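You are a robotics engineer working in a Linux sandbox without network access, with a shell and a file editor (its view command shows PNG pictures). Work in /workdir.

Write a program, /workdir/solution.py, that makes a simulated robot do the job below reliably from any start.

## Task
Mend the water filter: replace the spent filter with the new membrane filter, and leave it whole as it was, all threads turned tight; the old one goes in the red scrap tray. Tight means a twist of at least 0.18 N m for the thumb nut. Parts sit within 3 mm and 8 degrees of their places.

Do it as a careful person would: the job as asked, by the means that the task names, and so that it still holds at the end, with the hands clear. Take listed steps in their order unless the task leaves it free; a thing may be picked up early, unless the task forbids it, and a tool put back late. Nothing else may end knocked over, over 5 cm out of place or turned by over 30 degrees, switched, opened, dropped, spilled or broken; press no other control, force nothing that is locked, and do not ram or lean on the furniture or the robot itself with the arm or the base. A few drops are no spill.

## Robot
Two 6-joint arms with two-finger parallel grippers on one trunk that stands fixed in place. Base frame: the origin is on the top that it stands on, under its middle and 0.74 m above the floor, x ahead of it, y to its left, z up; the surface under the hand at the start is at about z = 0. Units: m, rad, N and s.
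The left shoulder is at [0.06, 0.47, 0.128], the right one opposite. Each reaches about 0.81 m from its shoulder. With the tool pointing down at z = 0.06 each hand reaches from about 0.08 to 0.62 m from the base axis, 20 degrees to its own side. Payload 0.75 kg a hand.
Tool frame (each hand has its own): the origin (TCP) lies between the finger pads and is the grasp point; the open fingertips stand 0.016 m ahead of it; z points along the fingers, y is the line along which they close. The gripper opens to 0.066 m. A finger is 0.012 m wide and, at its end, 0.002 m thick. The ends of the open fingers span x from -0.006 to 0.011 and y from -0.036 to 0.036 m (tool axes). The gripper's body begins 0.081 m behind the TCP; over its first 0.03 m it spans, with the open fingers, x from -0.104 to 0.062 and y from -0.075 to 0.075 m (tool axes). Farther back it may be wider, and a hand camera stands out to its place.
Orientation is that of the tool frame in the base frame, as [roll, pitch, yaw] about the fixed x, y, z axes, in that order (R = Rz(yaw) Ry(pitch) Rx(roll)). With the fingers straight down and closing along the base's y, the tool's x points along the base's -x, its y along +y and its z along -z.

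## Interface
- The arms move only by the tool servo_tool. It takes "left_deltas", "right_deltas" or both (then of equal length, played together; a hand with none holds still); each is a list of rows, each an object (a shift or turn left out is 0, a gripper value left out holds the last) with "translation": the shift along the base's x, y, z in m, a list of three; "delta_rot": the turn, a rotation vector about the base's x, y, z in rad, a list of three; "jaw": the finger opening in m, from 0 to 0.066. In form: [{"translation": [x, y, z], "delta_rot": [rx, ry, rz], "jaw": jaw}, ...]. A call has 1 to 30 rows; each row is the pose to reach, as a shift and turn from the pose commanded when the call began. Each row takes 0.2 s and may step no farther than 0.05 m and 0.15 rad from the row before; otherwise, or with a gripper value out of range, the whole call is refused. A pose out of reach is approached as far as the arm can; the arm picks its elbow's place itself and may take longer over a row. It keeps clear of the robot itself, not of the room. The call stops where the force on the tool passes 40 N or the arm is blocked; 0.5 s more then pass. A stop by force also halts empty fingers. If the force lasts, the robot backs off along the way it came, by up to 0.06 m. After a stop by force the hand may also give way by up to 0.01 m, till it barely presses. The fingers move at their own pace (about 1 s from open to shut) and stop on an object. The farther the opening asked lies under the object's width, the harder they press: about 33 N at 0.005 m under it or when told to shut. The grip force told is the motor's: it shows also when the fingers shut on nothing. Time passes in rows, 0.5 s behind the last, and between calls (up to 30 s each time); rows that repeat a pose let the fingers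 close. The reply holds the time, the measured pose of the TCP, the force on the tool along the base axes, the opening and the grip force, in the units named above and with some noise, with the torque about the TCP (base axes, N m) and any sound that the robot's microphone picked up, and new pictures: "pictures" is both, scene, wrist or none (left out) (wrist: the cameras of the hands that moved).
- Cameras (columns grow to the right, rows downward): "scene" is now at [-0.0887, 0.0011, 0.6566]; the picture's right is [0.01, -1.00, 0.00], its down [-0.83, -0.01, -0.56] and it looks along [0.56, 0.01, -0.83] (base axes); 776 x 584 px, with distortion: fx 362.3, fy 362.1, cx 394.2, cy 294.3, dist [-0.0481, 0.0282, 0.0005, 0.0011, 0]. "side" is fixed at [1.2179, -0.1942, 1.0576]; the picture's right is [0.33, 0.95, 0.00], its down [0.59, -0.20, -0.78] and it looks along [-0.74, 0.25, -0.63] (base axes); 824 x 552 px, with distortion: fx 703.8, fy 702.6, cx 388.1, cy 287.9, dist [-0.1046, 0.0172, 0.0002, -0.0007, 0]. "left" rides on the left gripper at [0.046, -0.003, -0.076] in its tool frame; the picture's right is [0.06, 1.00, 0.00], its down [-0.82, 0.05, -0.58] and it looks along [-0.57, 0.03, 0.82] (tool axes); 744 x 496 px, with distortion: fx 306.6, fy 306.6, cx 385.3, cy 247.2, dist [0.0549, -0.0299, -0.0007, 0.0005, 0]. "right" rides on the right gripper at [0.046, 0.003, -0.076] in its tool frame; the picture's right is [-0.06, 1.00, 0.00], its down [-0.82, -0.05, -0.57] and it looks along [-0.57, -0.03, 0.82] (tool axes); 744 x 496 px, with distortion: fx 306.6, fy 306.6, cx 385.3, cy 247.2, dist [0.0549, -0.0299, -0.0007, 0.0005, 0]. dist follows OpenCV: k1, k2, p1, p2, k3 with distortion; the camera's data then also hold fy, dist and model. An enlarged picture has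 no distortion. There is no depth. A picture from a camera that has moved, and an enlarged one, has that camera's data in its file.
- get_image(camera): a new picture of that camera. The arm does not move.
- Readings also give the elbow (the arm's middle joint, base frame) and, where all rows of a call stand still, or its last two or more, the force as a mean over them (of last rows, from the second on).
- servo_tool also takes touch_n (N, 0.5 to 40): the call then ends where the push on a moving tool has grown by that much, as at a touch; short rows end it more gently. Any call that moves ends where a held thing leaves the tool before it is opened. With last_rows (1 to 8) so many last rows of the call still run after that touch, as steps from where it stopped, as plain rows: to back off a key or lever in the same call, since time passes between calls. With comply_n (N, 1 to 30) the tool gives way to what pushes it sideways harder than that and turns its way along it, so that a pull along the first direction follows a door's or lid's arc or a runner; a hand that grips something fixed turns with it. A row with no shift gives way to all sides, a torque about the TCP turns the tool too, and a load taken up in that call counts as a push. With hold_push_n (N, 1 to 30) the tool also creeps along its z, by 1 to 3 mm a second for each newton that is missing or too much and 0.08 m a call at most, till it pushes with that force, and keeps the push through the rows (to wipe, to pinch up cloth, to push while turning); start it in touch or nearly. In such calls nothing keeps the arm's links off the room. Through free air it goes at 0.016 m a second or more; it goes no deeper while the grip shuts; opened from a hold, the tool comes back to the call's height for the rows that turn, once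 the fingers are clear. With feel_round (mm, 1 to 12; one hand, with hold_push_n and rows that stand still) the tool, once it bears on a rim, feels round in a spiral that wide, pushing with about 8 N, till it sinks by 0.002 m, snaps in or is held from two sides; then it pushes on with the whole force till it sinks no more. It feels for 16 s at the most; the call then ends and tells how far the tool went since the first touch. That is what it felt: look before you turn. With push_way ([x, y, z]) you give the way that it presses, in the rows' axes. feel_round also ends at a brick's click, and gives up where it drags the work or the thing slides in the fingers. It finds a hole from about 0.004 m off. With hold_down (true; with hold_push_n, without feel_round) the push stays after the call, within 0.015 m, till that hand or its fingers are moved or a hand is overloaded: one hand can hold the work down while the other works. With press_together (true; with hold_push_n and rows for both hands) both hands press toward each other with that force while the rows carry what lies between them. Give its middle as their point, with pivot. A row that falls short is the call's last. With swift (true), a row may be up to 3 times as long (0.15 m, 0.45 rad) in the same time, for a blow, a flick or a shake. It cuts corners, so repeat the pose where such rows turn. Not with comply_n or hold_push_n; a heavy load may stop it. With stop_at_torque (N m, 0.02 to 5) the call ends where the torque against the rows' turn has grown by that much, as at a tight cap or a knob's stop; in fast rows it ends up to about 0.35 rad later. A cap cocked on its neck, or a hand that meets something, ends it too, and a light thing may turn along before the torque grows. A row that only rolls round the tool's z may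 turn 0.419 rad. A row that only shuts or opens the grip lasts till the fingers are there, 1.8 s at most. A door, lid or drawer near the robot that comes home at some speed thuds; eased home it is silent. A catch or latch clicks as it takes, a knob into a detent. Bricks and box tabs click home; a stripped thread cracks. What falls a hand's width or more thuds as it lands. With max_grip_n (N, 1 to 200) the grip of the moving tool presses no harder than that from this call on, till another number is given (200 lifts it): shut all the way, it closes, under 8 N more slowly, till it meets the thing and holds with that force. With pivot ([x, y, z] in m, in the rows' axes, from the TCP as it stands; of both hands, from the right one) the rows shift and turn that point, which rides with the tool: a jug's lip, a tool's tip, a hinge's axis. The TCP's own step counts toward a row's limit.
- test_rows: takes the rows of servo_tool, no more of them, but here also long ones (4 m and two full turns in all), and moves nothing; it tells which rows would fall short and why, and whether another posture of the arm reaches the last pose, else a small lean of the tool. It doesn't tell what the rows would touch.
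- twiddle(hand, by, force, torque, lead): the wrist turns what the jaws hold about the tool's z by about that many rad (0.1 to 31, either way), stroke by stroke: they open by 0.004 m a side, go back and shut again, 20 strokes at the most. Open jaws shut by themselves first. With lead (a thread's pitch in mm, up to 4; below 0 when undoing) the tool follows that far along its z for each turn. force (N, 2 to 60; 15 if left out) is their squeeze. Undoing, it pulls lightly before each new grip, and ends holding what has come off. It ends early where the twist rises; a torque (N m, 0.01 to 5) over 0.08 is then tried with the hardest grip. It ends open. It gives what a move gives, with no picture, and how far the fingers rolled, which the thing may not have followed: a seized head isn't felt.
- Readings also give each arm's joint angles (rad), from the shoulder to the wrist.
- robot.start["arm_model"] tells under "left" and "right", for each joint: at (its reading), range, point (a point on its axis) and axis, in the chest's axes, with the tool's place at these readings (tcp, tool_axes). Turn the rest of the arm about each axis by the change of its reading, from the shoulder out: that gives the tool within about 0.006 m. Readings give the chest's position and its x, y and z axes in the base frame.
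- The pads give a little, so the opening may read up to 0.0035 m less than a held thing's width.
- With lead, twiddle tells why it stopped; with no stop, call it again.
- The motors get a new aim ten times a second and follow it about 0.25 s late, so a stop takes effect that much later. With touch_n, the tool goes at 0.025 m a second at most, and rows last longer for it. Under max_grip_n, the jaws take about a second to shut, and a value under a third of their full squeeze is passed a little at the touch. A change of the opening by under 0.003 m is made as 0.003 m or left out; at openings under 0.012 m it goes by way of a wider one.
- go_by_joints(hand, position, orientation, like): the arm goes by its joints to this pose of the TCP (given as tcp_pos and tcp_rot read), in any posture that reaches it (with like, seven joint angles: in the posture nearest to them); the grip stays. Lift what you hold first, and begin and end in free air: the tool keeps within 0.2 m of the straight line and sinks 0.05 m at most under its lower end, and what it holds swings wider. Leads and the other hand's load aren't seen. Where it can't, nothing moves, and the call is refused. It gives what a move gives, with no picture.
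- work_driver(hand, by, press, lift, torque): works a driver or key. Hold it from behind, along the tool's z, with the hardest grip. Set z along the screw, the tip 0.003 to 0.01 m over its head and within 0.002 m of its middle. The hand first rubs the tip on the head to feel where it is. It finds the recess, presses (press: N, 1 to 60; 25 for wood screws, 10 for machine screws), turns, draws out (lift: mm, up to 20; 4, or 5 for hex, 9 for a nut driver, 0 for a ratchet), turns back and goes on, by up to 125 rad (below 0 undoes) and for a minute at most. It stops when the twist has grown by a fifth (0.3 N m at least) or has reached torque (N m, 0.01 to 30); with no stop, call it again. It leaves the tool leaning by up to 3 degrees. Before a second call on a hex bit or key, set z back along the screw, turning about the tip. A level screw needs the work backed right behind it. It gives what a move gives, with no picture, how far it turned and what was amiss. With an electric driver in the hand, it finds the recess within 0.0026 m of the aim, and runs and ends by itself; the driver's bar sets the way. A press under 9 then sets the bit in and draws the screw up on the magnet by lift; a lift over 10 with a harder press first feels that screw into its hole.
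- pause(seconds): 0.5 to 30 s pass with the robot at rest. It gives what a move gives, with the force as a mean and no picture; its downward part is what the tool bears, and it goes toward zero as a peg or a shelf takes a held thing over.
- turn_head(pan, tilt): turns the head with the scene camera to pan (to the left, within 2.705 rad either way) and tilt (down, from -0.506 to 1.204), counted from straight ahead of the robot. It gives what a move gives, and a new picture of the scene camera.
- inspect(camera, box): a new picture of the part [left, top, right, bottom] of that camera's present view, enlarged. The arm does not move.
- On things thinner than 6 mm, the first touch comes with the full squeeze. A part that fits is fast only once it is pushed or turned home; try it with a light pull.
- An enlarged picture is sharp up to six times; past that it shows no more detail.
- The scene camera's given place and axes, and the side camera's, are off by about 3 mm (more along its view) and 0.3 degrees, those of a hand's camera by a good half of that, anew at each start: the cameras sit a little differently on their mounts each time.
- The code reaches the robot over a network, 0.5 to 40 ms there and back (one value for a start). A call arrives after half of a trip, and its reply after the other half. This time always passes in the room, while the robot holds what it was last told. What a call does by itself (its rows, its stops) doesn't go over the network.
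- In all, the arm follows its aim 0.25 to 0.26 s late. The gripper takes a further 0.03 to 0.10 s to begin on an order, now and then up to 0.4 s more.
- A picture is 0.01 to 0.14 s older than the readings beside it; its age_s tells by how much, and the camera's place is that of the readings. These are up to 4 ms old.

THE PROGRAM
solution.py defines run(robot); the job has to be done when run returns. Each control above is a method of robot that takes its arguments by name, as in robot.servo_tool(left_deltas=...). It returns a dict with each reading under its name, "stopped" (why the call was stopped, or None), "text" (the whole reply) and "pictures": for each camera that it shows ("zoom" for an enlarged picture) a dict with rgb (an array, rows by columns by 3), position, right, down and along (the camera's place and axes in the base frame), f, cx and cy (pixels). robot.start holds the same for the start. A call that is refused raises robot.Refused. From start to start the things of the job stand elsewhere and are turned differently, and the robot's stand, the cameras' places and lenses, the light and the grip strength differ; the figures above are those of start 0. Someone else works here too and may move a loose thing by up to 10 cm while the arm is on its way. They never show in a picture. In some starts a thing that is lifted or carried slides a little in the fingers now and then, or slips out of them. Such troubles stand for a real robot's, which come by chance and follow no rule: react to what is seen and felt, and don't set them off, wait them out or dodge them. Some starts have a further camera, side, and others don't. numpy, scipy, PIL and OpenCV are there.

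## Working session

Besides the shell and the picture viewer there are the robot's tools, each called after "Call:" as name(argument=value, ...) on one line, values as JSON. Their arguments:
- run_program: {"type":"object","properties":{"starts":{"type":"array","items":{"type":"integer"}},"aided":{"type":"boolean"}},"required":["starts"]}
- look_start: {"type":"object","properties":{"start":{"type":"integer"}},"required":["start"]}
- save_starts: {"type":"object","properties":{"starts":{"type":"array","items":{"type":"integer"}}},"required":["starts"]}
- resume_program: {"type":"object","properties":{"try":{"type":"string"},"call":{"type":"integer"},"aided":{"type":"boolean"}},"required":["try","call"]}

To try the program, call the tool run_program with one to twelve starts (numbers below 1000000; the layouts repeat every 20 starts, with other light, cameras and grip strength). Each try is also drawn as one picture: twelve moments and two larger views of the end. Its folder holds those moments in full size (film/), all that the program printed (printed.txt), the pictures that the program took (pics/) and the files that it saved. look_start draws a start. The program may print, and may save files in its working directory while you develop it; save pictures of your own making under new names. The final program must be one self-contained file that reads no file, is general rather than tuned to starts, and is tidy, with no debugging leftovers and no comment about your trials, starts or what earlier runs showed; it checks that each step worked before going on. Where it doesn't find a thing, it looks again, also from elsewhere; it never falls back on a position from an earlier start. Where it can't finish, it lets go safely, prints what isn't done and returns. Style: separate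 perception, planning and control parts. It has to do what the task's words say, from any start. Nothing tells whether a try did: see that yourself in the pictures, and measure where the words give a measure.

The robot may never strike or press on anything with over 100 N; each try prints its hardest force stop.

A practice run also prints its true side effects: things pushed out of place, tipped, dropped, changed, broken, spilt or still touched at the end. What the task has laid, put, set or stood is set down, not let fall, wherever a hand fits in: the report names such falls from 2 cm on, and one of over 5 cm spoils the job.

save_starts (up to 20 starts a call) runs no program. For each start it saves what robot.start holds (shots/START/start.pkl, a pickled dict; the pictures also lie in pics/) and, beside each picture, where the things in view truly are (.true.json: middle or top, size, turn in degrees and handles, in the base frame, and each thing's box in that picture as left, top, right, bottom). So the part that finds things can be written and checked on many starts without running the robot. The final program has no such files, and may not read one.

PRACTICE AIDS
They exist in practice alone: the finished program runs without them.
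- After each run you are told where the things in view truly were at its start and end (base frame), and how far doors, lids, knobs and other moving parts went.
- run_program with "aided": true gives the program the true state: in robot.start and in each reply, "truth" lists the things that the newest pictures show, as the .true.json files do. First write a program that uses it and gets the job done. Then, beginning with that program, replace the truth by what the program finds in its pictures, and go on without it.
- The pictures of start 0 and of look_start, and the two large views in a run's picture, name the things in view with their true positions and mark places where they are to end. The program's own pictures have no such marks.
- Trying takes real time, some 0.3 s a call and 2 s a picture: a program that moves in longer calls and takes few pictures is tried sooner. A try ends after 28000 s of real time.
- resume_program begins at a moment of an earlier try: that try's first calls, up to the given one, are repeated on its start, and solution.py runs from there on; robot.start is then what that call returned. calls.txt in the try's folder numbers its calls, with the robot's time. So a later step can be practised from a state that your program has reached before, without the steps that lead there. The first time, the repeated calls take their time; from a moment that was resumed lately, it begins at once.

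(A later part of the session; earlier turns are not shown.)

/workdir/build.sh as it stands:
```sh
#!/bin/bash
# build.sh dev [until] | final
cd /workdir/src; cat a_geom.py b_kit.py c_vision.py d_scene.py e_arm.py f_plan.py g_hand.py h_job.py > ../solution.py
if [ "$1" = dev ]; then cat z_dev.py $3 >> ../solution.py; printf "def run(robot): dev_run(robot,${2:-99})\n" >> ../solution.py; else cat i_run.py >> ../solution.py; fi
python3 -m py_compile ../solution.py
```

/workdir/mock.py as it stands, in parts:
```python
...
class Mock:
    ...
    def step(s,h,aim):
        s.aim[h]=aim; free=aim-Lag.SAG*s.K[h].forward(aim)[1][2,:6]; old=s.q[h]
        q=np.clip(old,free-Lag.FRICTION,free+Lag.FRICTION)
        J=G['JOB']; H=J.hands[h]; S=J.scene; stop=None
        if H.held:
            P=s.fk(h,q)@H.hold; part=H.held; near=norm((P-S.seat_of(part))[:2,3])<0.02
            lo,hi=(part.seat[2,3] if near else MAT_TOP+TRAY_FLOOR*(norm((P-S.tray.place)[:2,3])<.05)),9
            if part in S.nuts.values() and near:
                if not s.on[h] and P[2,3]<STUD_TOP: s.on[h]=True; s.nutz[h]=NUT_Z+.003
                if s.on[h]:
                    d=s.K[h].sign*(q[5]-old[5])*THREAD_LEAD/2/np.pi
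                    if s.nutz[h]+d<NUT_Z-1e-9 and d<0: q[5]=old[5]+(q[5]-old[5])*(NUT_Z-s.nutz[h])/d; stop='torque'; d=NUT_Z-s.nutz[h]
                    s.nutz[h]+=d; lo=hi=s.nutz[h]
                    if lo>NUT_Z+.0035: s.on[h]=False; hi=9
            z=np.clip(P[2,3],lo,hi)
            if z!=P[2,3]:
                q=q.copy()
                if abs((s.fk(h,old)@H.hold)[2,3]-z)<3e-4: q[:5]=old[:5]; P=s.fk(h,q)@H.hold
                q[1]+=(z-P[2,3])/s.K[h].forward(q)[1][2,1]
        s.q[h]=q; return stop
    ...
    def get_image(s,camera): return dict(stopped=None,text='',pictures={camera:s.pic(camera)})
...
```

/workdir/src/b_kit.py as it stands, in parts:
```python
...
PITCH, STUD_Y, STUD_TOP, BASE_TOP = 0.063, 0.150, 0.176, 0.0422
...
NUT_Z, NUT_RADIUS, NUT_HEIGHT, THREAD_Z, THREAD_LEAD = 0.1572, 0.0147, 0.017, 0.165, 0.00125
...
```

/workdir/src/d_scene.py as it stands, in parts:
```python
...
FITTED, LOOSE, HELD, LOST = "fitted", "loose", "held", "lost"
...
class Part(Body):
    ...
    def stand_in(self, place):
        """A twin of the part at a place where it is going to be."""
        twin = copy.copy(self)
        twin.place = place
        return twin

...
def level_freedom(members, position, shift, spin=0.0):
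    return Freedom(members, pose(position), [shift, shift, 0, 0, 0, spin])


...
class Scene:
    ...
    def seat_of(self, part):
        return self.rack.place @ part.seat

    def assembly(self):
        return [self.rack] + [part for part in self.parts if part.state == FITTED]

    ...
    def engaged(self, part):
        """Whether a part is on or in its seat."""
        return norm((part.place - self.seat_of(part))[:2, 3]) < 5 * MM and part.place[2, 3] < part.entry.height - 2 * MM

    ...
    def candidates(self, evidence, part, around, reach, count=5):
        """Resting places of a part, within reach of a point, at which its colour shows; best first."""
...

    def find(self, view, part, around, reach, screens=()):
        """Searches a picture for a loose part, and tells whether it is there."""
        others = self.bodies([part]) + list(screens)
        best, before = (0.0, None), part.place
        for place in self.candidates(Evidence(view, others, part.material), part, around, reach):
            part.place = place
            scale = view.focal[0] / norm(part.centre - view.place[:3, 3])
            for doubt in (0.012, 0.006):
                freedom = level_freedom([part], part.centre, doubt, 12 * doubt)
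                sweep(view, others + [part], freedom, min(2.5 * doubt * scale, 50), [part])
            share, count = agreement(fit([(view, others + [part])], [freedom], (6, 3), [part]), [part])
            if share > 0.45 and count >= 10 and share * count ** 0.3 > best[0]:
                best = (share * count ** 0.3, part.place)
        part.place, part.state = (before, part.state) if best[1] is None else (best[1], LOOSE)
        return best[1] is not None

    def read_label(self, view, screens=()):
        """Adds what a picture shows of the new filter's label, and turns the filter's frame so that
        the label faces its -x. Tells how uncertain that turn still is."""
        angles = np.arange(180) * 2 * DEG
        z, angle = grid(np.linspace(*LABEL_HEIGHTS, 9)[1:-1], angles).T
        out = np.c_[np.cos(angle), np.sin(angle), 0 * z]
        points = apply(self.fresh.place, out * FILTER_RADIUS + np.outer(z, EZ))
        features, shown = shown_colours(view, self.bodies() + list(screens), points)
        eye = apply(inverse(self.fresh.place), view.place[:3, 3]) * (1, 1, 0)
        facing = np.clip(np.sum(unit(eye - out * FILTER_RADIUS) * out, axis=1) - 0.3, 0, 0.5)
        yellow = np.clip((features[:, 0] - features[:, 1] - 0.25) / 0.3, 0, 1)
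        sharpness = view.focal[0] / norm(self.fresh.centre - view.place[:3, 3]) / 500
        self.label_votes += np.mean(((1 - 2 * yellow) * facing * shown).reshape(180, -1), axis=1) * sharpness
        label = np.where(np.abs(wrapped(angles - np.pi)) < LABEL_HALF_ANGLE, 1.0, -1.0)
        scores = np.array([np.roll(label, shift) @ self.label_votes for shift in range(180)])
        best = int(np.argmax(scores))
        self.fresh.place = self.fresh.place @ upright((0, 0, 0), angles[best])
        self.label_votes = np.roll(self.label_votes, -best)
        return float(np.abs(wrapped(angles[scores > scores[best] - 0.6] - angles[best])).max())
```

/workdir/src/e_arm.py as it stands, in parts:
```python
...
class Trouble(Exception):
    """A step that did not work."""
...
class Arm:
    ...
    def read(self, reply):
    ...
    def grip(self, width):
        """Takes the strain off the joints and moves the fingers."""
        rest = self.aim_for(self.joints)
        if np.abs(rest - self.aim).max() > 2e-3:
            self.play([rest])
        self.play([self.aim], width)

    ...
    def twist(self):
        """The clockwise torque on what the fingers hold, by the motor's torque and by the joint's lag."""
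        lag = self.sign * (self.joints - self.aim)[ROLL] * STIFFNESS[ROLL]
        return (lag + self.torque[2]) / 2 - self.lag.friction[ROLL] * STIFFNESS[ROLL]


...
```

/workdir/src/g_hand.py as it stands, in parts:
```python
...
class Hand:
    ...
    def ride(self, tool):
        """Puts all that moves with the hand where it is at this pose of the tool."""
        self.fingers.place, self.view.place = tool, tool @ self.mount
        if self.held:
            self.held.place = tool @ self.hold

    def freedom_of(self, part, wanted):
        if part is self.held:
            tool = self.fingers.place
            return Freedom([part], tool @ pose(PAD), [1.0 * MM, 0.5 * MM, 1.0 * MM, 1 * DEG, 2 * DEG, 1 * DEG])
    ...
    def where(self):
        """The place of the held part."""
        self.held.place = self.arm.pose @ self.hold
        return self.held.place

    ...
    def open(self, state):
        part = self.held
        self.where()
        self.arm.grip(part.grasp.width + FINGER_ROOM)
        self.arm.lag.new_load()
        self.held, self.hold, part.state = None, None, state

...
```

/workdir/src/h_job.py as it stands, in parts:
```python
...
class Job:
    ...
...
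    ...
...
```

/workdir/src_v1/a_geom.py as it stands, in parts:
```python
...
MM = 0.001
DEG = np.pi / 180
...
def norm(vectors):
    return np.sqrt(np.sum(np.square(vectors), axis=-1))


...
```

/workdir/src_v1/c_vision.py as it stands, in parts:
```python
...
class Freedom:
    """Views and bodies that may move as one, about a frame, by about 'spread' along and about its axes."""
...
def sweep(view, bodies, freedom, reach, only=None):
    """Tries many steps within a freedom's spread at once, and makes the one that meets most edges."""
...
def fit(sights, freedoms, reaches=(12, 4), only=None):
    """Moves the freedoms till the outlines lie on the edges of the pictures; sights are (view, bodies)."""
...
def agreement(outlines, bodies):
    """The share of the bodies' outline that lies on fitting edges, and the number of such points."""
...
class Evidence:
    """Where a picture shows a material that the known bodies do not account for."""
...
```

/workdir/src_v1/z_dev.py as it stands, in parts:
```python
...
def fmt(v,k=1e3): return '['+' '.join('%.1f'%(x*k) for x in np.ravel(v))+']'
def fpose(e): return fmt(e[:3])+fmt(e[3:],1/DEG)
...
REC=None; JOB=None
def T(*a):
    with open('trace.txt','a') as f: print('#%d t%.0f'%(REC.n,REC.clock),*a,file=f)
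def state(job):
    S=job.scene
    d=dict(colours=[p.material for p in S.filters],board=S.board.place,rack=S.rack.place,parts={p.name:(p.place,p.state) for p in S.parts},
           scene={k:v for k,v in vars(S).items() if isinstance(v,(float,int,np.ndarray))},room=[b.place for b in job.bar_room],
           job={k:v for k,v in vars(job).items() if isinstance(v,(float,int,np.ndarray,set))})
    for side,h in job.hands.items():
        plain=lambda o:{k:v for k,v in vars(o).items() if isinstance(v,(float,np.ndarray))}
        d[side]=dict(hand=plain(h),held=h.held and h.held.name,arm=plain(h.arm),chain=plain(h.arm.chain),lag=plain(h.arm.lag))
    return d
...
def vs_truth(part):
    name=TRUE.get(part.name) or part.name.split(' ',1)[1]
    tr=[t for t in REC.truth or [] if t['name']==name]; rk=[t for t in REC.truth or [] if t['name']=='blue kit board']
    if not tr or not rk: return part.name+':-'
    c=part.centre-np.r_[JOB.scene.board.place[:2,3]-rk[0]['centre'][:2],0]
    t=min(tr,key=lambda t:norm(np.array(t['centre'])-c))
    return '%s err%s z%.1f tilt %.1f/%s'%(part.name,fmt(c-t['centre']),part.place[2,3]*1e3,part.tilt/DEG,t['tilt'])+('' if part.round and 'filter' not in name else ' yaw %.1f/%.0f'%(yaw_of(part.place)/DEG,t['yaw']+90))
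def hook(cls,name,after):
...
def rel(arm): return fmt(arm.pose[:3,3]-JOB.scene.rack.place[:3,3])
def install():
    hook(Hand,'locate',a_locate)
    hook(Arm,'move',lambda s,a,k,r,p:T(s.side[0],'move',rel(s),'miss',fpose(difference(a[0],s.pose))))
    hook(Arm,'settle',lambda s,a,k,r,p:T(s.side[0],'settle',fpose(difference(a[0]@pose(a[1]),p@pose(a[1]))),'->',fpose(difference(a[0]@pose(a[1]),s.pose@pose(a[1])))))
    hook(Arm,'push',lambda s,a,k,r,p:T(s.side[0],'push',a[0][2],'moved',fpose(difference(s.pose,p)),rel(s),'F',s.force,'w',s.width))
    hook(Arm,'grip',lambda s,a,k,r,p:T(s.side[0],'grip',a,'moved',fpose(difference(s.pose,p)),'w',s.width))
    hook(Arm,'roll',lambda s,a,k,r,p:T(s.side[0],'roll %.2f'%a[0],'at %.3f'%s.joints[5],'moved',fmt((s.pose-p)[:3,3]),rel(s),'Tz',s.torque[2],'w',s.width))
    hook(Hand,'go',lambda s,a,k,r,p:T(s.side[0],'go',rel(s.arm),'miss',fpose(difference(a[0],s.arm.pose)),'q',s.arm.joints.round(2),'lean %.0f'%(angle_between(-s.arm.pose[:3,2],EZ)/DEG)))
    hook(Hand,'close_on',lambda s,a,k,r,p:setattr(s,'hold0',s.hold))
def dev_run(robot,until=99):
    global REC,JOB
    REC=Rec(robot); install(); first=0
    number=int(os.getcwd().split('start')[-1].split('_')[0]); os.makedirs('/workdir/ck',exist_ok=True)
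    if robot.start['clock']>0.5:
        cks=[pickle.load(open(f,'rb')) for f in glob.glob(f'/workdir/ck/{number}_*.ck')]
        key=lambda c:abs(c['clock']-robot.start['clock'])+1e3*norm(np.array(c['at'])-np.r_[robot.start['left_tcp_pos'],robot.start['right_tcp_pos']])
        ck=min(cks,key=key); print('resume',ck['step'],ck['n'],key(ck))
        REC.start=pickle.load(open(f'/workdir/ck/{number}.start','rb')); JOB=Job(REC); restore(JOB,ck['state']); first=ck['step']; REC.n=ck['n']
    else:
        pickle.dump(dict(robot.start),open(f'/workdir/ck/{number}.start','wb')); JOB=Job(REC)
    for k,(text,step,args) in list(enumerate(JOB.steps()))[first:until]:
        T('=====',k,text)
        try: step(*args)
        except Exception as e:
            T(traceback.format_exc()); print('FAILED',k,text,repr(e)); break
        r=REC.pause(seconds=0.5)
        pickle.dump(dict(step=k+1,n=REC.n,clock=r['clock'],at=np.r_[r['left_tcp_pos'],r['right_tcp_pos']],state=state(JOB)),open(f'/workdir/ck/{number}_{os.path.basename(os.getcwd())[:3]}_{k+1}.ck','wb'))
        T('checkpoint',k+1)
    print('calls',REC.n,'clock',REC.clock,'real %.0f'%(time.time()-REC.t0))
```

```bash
                    return True
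                if way * (self.height() - before) < 0.2 * MM * force:
                    break
        return False

    def draw_out(self):
        """Lifts the held part straight out of its seat, or off the top that it stands on."""
        part, start = self.held, self.where()
        self.scene.rack_doubt = 2 * MM
        stages = 3 if self.scene.engaged(part) else 1
        for rise in np.linspace(0, lift_of(part), stages + 1)[1:]:
            self.bring(raised(start, rise), 0.03 if stages > 1 else 0.05, free=False)
            level = start[2, 3] + rise - 0.006
            if self.height() < level and not self.press(level, PULL):
                raise Trouble(f"the {part.name} is stuck")
        self.look()

    def set_down(self, place, *parts):
        """Sets the held part on a flat top, at place(), lets go, and sees where it stands."""
        part = self.held
        self.carry(raised(place(), HOVER))
        self.look(*parts)
        for other in parts:
            self.confirm(other)
        self.bring(raised(place(), GAP))
        self.line_up(lambda: raised(place(), GAP), ROUGH)
        self.press(place()[2, 3] - 0.008, TOUCH)
        self.open(LOOSE)
        part.place = upright((*part.place[:2, 3], place()[2, 3]), yaw_of(part.place))
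        self.retreat()
        self.look(part)

    def feel_in(self, place, *guides):
        """Lines the held part up over its seat, place(), and dabs it down till it begins to enter."""
        part, entry = self.held, self.held.entry
        over = lambda gap: raised(place(), entry.height + gap - place()[2, 3])
        spin = entry.play / 2 / entry.span / DEG if entry.span else 1.5
        within = tolerance(entry.play / 2 / MM, 1.5, 0.5 if part is self.scene.bar else 0.8, spin)
        groping = Groping(entry)
        self.carry(over(0.025))
        if not self.look(*guides) and not self.look(*guides):
            raise Trouble("the rack is not seen in its place")
        for attempt in range(14):
            step = groping.next_step()
            goal = lambda: shifted(nudged(over(GAP), step), -GAP * self.arm.push_drift())
            self.bring(goal(), free=attempt == 0)
            self.line_up(goal, within, *guides)
            self.scene.rack_doubt = 1 * MM
            if self.press(entry.height - 0.004, TOUCH):
                return
            groping.missed(difference(self.where(), place()))
        raise Trouble(f"the {part.name} does not go in")

    def push_home(self, place, forces):
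        """Lowers a part that has begun to enter to the height of its seat, and presses it on."""
        home = place[2, 3]
        seat = upright((*self.where()[:2, 3], home), yaw_of(self.where()))
        while self.height() > home + 0.006:
            level = self.height() - 0.004
            self.bring(raised(seat, max(level - home - 0.005, 0.002)), free=False)
            if self.height() > level and not self.press(level, NUDGE):
                break
        self.press(home - 0.004, forces)
        self.look()
        if self.height() > home + 0.002:
            part = self.held
            self.draw_out()
            raise Trouble(f"the {part.name} does not go home")

    def back_off(self):
        """Gets free after a trouble: leaves a part that is in its seat there, and rises into free air."""
        if self.held and abs(self.arm.width - self.held.grasp.width + 0.003) > 0.006:
            self.held.state, self.held, self.hold = LOST, None, None
        if self.held and self.scene.engaged(self.held.stand_in(self.where())):
            self.open(FITTED)
        if self.held is None and self.arm.width < FINGER_ROOM:
            self.arm.grip(FINGER_ROOM)
        if self.arm.pose[2, 3] < self.home[2, 3] - HOVER:
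            self.retreat()
        if not self.arm.anchored:
            self.arm.anchor()
EOF
cat > src/h_job.py <<'EOF'

# ======================================================================================
# The job. Each step can be begun again from wherever a trouble has left it
# ======================================================================================

# Forces in newtons, twists in newton metres
UNDO_PULL, THREAD_PUSH = 3.0, 2.5
LINK_PUSH = (3, 6, 9, 12, 16, 20)
BEARING_TWIST, TIGHT_TWIST, AMPLE_TWIST = 0.12, 0.18, 0.30
ATTEMPTS = 5


class Job:
    def __init__(self, robot):
        self.robot = robot
        self.scene = Scene()
        self.hands = {side: Hand(robot, side, self.scene) for side in SIDES}
        self.bar_room = []

    def steps(self):
        return [("look the kit over", self.prepare, ()),
                ("pull the right pipe link off", self.pull_link, ("right",)),
                ("pull the left pipe link off", self.pull_link, ("left",)),
                ("unscrew the left thumb nut", self.unscrew_nut, ("left",)),
                ("unscrew the right thumb nut", self.unscrew_nut, ("right",)),
                ("lift the clamp bar off", self.lift_bar, ()),
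                ("put the spent filter in the scrap tray", self.scrap_filter, ()),
                ("put the new filter in", self.fit_filter, ()),
                ("put the clamp bar back", self.fit_bar, ()),
                ("put the right thumb nut on", self.fit_nut, ("right",)),
                ("screw the right thumb nut tight", self.screw_nut, ("right",)),
                ("put the left thumb nut on", self.fit_nut, ("left",)),
                ("screw the left thumb nut tight", self.screw_nut, ("left",)),
                ("push the left pipe link on", self.fit_link, ("left",)),
                ("push the right pipe link on", self.fit_link, ("right",)),
                ("clear the hands", self.clear_hands, ())]

    def perform(self, text, step, arguments):
        """Does a step, with a fresh look at everything after each trouble. Tells whether it worked."""
        for attempt in range(ATTEMPTS):
            try:
                if attempt:
                    self.recover()
                step(*arguments)
                return True
            except Trouble as trouble:
                print(f"While trying to {text}: {trouble}.")
        return False

    # ---- Keeping track of things ----

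    def overview(self):
        return View(self.robot.get_image(camera="scene")["pictures"]["scene"])

    def screens(self):
        return [Body("hand", gripper_solids() + finger_solids(hand.arm.width), hand.arm.pose)
                for hand in self.hands.values()]

    def prepare(self):
        scene = self.scene
        if not scene.survey(self.overview()):
            for hand in self.hands.values():
                hand.arm.move(hand.home, TRAVEL_SPEED)
            if not scene.survey(self.overview()):
                raise Trouble("the rack is not seen")
        for hand in self.hands.values():
            hand.calibrate()
            hand.arm.anchor()
            hand.rest()
            hand.look()
        for part in (scene.tray, scene.fresh):
            part.place = scene.board.place
            self.search(part)
        planner = self.hands["right"].planner
        grip = planner.grip(scene.bar, [scene.bar.place], np.pi / 2)
        self.bar_room = [scene.bar.stand_in(planner.parking(scene.bar, grip))]

    def recover(self):
        scene = self.scene
        for hand in self.hands.values():
            hand.back_off()
        self.clear_hands()
        if not scene.survey(self.overview()):
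            raise Trouble("the rack is not seen")
        for part in scene.parts:
            if part.state == LOST:
                self.search(part)

    def views(self, point):
        """One picture after another of the place round a point: from the head, then from the hands."""
        view = self.overview()
        self.scene.register(view)
        yield view
        for hand in sorted(self.hands.values(), key=lambda hand: -hand.arm.sign * point[1]):
            for heading in (0, -hand.arm.sign * np.pi / 2, hand.arm.sign * np.pi / 2):
                try:
                    self.use(hand.side).look_at(np.r_[point[:2], max(point[2], 0.12)], [heading])
                except Trouble:
                    continue
                yield hand.view

    def search(self, part):
        """Finds a part that has gone from its place."""
        scene, last = self.scene, part.centre
        for view in self.views(last):
            if any(scene.find(view, part, last, reach, self.screens()) for reach in (0.15, 0.45)):
                if part is scene.fresh:
                    scene.label_votes[:] = 0
                    scene.read_label(view, self.screens())
                return
        raise Trouble(f"the {part.name} is nowhere to be seen")

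    # ---- Handling parts ----

    def use(self, side):
        """The hand of this side, with the other one out of its way."""
        self.hands["left" if side == "right" else "right"].rest()
        return self.hands[side]

    def clear_hands(self):
        for hand in self.hands.values():
            hand.rest()

    def fetch(self, hand, part, heading, *places):
        """Has the hand take a part and lift it clear, with a grip that also serves at these places."""
        if hand.held is not part:
            if part.tilt > 20 * DEG:
                raise Trouble(f"the {part.name} lies on its side")
            hand.surround(part, hand.planner.grip(part, [part.place, *places], heading))
            hand.close_on(part)
            hand.draw_out()

    def park(self, hand):
        scene, part = self.scene, hand.held
        if part.round:
            hand.hold = hand.hold @ upright(ORIGIN, heading_of(hand.arm.pose) - yaw_of(hand.where()))
        taken = [scene.spent.stand_in(scene.tray.place)] + self.bar_room * (part is not scene.bar)
        place = hand.planner.parking(part, inverse(hand.hold), taken)
        hand.set_down(lambda: place)

    def install(self, hand, part, place, heading, forces, *guides):
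        """Takes a part to its seat, place(), which the guides help to find, and sees that it sits there."""
        self.fetch(hand, part, heading, place())
        hand.feel_in(place, *guides)
        hand.push_home(place(), forces)
        hand.open(FITTED)
        part.place = upright((*part.place[:2, 3], place()[2, 3]), yaw_of(part.place))
        hand.retreat()
        hand.look(part)
        hand.confirm(part)

    # ---- The thumb nuts ----

    def on_stud(self, side, height):
        height = np.clip(height, NUT_Z, THREAD_Z)
        return upright((*self.scene.studs[side].place[:2, 3], height), yaw_of(self.scene.nuts[side].place))

    def over_stud(self, side, height):
        """The tool's pose on the stud's axis, with the pads at a nut that is this high; the roll stays."""
        place = (*self.scene.studs[side].place[:2, 3], height + self.scene.nuts[side].grasp.height)
        return pose(place, pointing_down(heading_of(self.hands[side].arm.pose))) @ pose(-EZ * PAD[2])

    def reach_nut(self, side):
        hand, nut = self.hands[side], self.scene.nuts[side]
        hand.surround(nut, pose(EZ * nut.grasp.height, pointing_down(-yaw_of(nut.place))) @ pose(-EZ * PAD[2]))

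    def regrip_nut(self, side, winding):
        """Turns the open fingers round the nut to where a stroke begins, centres them and shuts them."""
        hand, nut = self.hands[side], self.scene.nuts[side]
        goal = lambda: self.over_stud(side, max(nut.place[2, 3], NUT_Z))
        hand.arm.settle(goal(), EZ * PAD[2], tolerance(3.0, 2.0, 3.0, 20))
        hand.arm.wind(winding)
        hand.steer(goal, EZ * PAD[2], tolerance(1.0, 1.5, 1.5, 20), nut)
        hand.close_on(nut)

    def unscrew_nut(self, side):
        hand, nut = self.use(side), self.scene.nuts[side]
        if nut.state == FITTED:
            self.reach_nut(side)
            for _ in range(16):
                self.regrip_nut(side, ROLL_RANGE)
                before = hand.height()
                hand.arm.wind(-ROLL_RANGE, UNDO_PULL * EZ)
                if hand.press(before + 0.007, [5]):
                    break
                hand.open(FITTED)
                nut.place = self.on_stud(side, before + THREAD_LEAD * ROLL_RANGE / np.pi)
            else:
                raise Trouble(f"the {nut.name} does not come off")
            hand.arm.move(self.over_stud(side, STUD_TOP + 0.025))
            hand.look()
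        if hand.held:
            self.park(hand)

    def fit_nut(self, side):
        hand, nut = self.use(side), self.scene.nuts[side]
        if nut.state != FITTED:
            self.install(hand, nut, lambda: self.on_stud(side, THREAD_Z), 0.0, TOUCH)

    def run_down(self, hand):
        """Turns the held nut clockwise, bit by bit, till the wrist's range ends or the nut bears on
        something. Tells whether it does."""
        arm = hand.arm
        push = THREAD_PUSH if hand.height() > THREAD_Z - THREAD_LEAD else 1.0
        for winding in np.linspace(-ROLL_RANGE, ROLL_RANGE, 6)[1:]:
            arm.wind(winding, -push * EZ, dwell=1)
            hand.check()
            if arm.twist() > BEARING_TWIST:
                return True
        return False

    def tighten(self, hand):
        """Twists the held nut harder and harder till the twist is ample or grows no more. Tells the twist."""
        arm, twists = hand.arm, []
        for winding in arm.winding + np.arange(1, 13) * 0.03:
            arm.wind(winding, dwell=2)
            hand.check()
            twists.append(arm.twist())
        return float(np.median(twists[-3:]))

    def screw_nut(self, side):
        hand, nut = self.use(side), self.scene.nuts[side]
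        self.reach_nut(side)
        bears = False
        for _ in range(16):
            self.regrip_nut(side, -ROLL_RANGE)
            before = hand.height()
            twist = self.tighten(hand) if bears else 0.0
            bears = twist > BEARING_TWIST or self.run_down(hand)
            turns = (hand.arm.winding + ROLL_RANGE) / (2 * np.pi)
            hand.open(FITTED)
            nut.place = self.on_stud(side, before - THREAD_LEAD * turns)
            if twist > TIGHT_TWIST:
                break
        else:
            raise Trouble(f"the {nut.name} does not get tight")
        hand.retreat()
        hand.look(nut)
        hand.confirm(nut)
        if nut.place[2, 3] > NUT_Z + 0.002:
            raise Trouble(f"the {nut.name} is jammed above the bar")
        print(f"The {nut.name} is tight: {twist:.2f} N m.")

    # ---- The links, the bar and the filters ----

    def pull_link(self, side):
        hand, link = self.use(side), self.scene.links[side]
        if link.state != LOOSE:
            self.fetch(hand, link, -hand.arm.sign * np.pi / 2)
            self.park(hand)

    def lift_bar(self):
        hand, bar = self.use("right"), self.scene.bar
        if bar.state != LOOSE:
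            self.fetch(hand, bar, np.pi / 2)
            self.park(hand)

    def scrap_filter(self):
        hand, spent, tray = self.use("left"), self.scene.spent, self.scene.tray
        if spent.state != LOOSE or not self.scene.in_tray(spent):
            self.fetch(hand, spent, -np.pi / 3)
            yaw = yaw_of(hand.where())
            hand.set_down(lambda: upright(tray.place[:3, 3] + EZ * TRAY_FLOOR, yaw), tray)
            hand.confirm(spent)

    def study_label(self, hand):
        """Looks at an edge of the new filter's label from close by, so that it can face as the others do."""
        fresh = self.scene.fresh
        for edges in ((1, -1), (-1, 1)):
            headings = yaw_of(fresh.place) + np.array(edges) * LABEL_HALF_ANGLE
            hand.look_at(apply(fresh.place, EZ * FILTER_HEIGHT), headings, fresh)
            hand.confirm(fresh)
            if self.scene.read_label(hand.view, [hand.fingers]) < 3 * DEG:
                break

    def fit_filter(self):
        hand, fresh = self.use("right"), self.scene.fresh
        if fresh.state == LOOSE:
            self.study_label(hand)
        self.install(hand, fresh, lambda: self.scene.seat_of(fresh), 0.0, NUDGE)

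    def fit_bar(self):
        studs = self.scene.studs
        place = lambda: across(studs["left"].place[:3, 3], studs["right"].place[:3, 3], BAR_Z)
        self.install(self.use("right"), self.scene.bar, place, np.pi / 2, NUDGE)

    def fit_link(self, side):
        hand, filters = self.use(side), self.scene.in_slots()
        pair = filters[:2] if side == "left" else filters[2:]
        place = lambda: across(*(apply(part.place, EZ * FILTER_HEIGHT) for part in pair), LINK_Z)
        self.install(hand, self.scene.links[side], place, -hand.arm.sign * np.pi / 2, LINK_PUSH, *pair)

    def give_up(self):
        """Puts down what the hands hold, and draws them back."""
        for hand in self.hands.values():
            for action in (hand.back_off, lambda: hand.held and self.park(hand), hand.rest):
                try:
                    action()
                except Trouble as trouble:
                    print(f"While letting go: {trouble}.")
EOF
cat > src/i_run.py <<'EOF'


def run(robot):
    job = Job(robot)
    steps = job.steps()
    for number, step in enumerate(steps):
        if not job.perform(*step):
            job.give_up()
            print("Not done: " + "; ".join(text for text, _, _ in steps[number:]) + ".")
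            return
    print("The water filter is mended.")
EOF
```

```text
(no output)
```

```bash
cd /workdir && python3 - <<'EOF'
def sub(path, old, new):
    s=open(path).read()
    assert s.count(old)==1,(path,old,s.count(old))
    open(path,'w').write(s.replace(old,new))
sub('src/g_hand.py','''        part = self.held
        if part and abs(self.arm.width - part.grasp.width + 0.003) > 0.006:
            self.where()
            self.held, self.hold, part.state = None, None, LOST
            raise Trouble(f"the {part.name} is not in the fingers")
''','''        part = self.held
        if self.has_lost():
            raise Trouble(f"the {part.name} is not in the fingers")

    def has_lost(self):
        part = self.held
        if part is None or abs(self.arm.width - part.grasp.width + 0.003) < 0.006:
            return False
        self.where()
        self.held, self.hold, part.state = None, None, LOST
        return True
''')
sub('src/g_hand.py','''        if self.held and abs(self.arm.width - self.held.grasp.width + 0.003) > 0.006:
            self.held.state, self.held, self.hold = LOST, None, None
        if self.held and self.scene.engaged(self.held.stand_in(self.where())):
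            self.open(FITTED)
''','''        if self.held:
            self.arm.grip(0)
            self.where()
            if not self.has_lost() and self.scene.engaged(self.held):
                self.open(FITTED)
''')
s=open('src/d_scene.py').read()
a=s.index("    def find(self"); b=s.index("    def read_label")
s=s[:a]+'''    def find(self, view, part, around, reach, screens=()):
        """Searches a picture for a part, in its seat and on the flat tops, and tells whether it is there."""
        bodies = self.bodies([part]) + list(screens) + [part]
        trials = [(place, LOOSE) for place in self.candidates(Evidence(view, bodies[:-1], part.material), part, around, reach)]
        if part.seat is not None and not any(other.seat is part.seat for other in self.assembly()[1:]):
            trials.append((self.seat_of(part), FITTED))
        best = (0.0, part.place, part.state)
        for part.place, state in trials:
            scale = view.focal[0] / norm(part.centre - view.place[:3, 3])
            for doubt in (0.012, 0.006):
                freedom = level_freedom([part], part.centre, doubt, 12 * doubt)
                if state == FITTED:
                    freedom = Freedom([part], part.place, [0.5 * MM, 0.5 * MM, doubt / 2, 0, 0, 0])
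                sweep(view, bodies, freedom, min(2.5 * doubt * scale, 50), [part])
            share, count = agreement(fit([(view, bodies)], [freedom], (6, 3), [part]), [part])
            if share > 0.45 and count >= 10 and share * count ** 0.3 > best[0]:
                best = (share * count ** 0.3, part.place, state)
        score, part.place, part.state = best
        return score > 0

'''+s[b:]
open('src/d_scene.py','w').write(s)

s=open('src/z_dev.py').read()
s=s.replace('''    hook(Arm,'roll',lambda s,a,k,r,p:T(s.side[0],'roll %.2f'%a[0],'at %.3f'%s.joints[5],'moved',fmt((s.pose-p)[:3,3]),rel(s),'Tz',s.torque[2],'w',s.width))
''','''    hook(Arm,'wind',lambda s,a,k,r,p:T(s.side[0],'wind %.2f'%a[0],'lag %.1f'%((a[0]-s.winding)*1e3),'Tz',s.torque[2],'twist %.3f'%s.twist(),'moved',fmt((s.pose-p)[:3,3]),rel(s),'w',s.width))
    hook(Groping,'missed',lambda s,a,k,r,p:T('   MISSED',fpose(a[0])))
    hook(Scene,'find',lambda s,a,k,r,p:T('   find',r,a[3],a[1].state,vs_truth(a[1])))
    hook(Scene,'read_label',lambda s,a,k,r,p:T('   label +-%.0f'%(r/DEG),vs_truth(s.fresh)))
    hook(Job,'recover',lambda s,a,k,r,p:T('   recovered'))
''')
s=s.replace('''        try: step(*args)
        except Exception as e:
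            T(traceback.format_exc()); print('FAILED',k,text,repr(e)); break
''','''        try: ok=JOB.perform(text,step,args)
        except Exception as e:
            T(traceback.format_exc()); print('CRASH',k,text,repr(e)); break
        if not ok: print('FAILED',k,text); JOB.give_up(); break
        if k in (2,4,5,6,8,12,15): REC.get_image(camera='scene')
''')
s=s.replace('''def state(job):''','''import builtins
def print(*a,**k):
    builtins.print(*a,**k)
    if not k and REC: T('PRINT',*a)
def state(job):''')
s=s.replace("if isinstance(v,(float,np.ndarray))}","if isinstance(v,(float,bool,np.ndarray))}")
open('src/z_dev.py','w').write(s)
sub('mock.py',"if not s.on[h] and P[2,3]<STUD_TOP: s.on[h]=True; s.nutz[h]=NUT_Z+.003","if not s.on[h] and P[2,3]<THREAD_Z+.0005: s.on[h]=True; s.nutz[h]=THREAD_Z")
sub('mock.py',"if lo>NUT_Z+.0035: s.on[h]=False; hi=9","if lo>THREAD_Z+.0002: s.on[h]=False; hi=9; s.nutz[h]=0")
sub('mock.py',"if not s.on[h] and P[2,3]<THREAD_Z+.0005:","if not s.on[h] and P[2,3]<THREAD_Z and S.fresh.state=='fitted':")
EOF
export OMP_NUM_THREADS=1; ./build.sh dev && time python3 mock.py 0 8
```

```text
The right thumb nut is tight: 1.62 N m.
The left thumb nut is tight: 1.62 N m.
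calls 674 clock 893.2000000000374 real 24
0 pictures 130
The right thumb nut is tight: 1.62 N m.
The left thumb nut is tight: 1.62 N m.
calls 677 clock 888.9000000000369 real 26
8 pictures 130
real	0m50.751s
user	0m48.810s
sys	0m1.204s
```

```bash
cd /workdir && python3 - <<'EOF'
s=open('src/h_job.py').read()
s=s.replace('''            twists.append(arm.twist())
''','''            twists.append(arm.twist())
            if twists[-1] > 0.45:
                return twists[-1]
''')
open('src/h_job.py','w').write(s)
EOF
./build.sh dev
```

```text
(no output)
```

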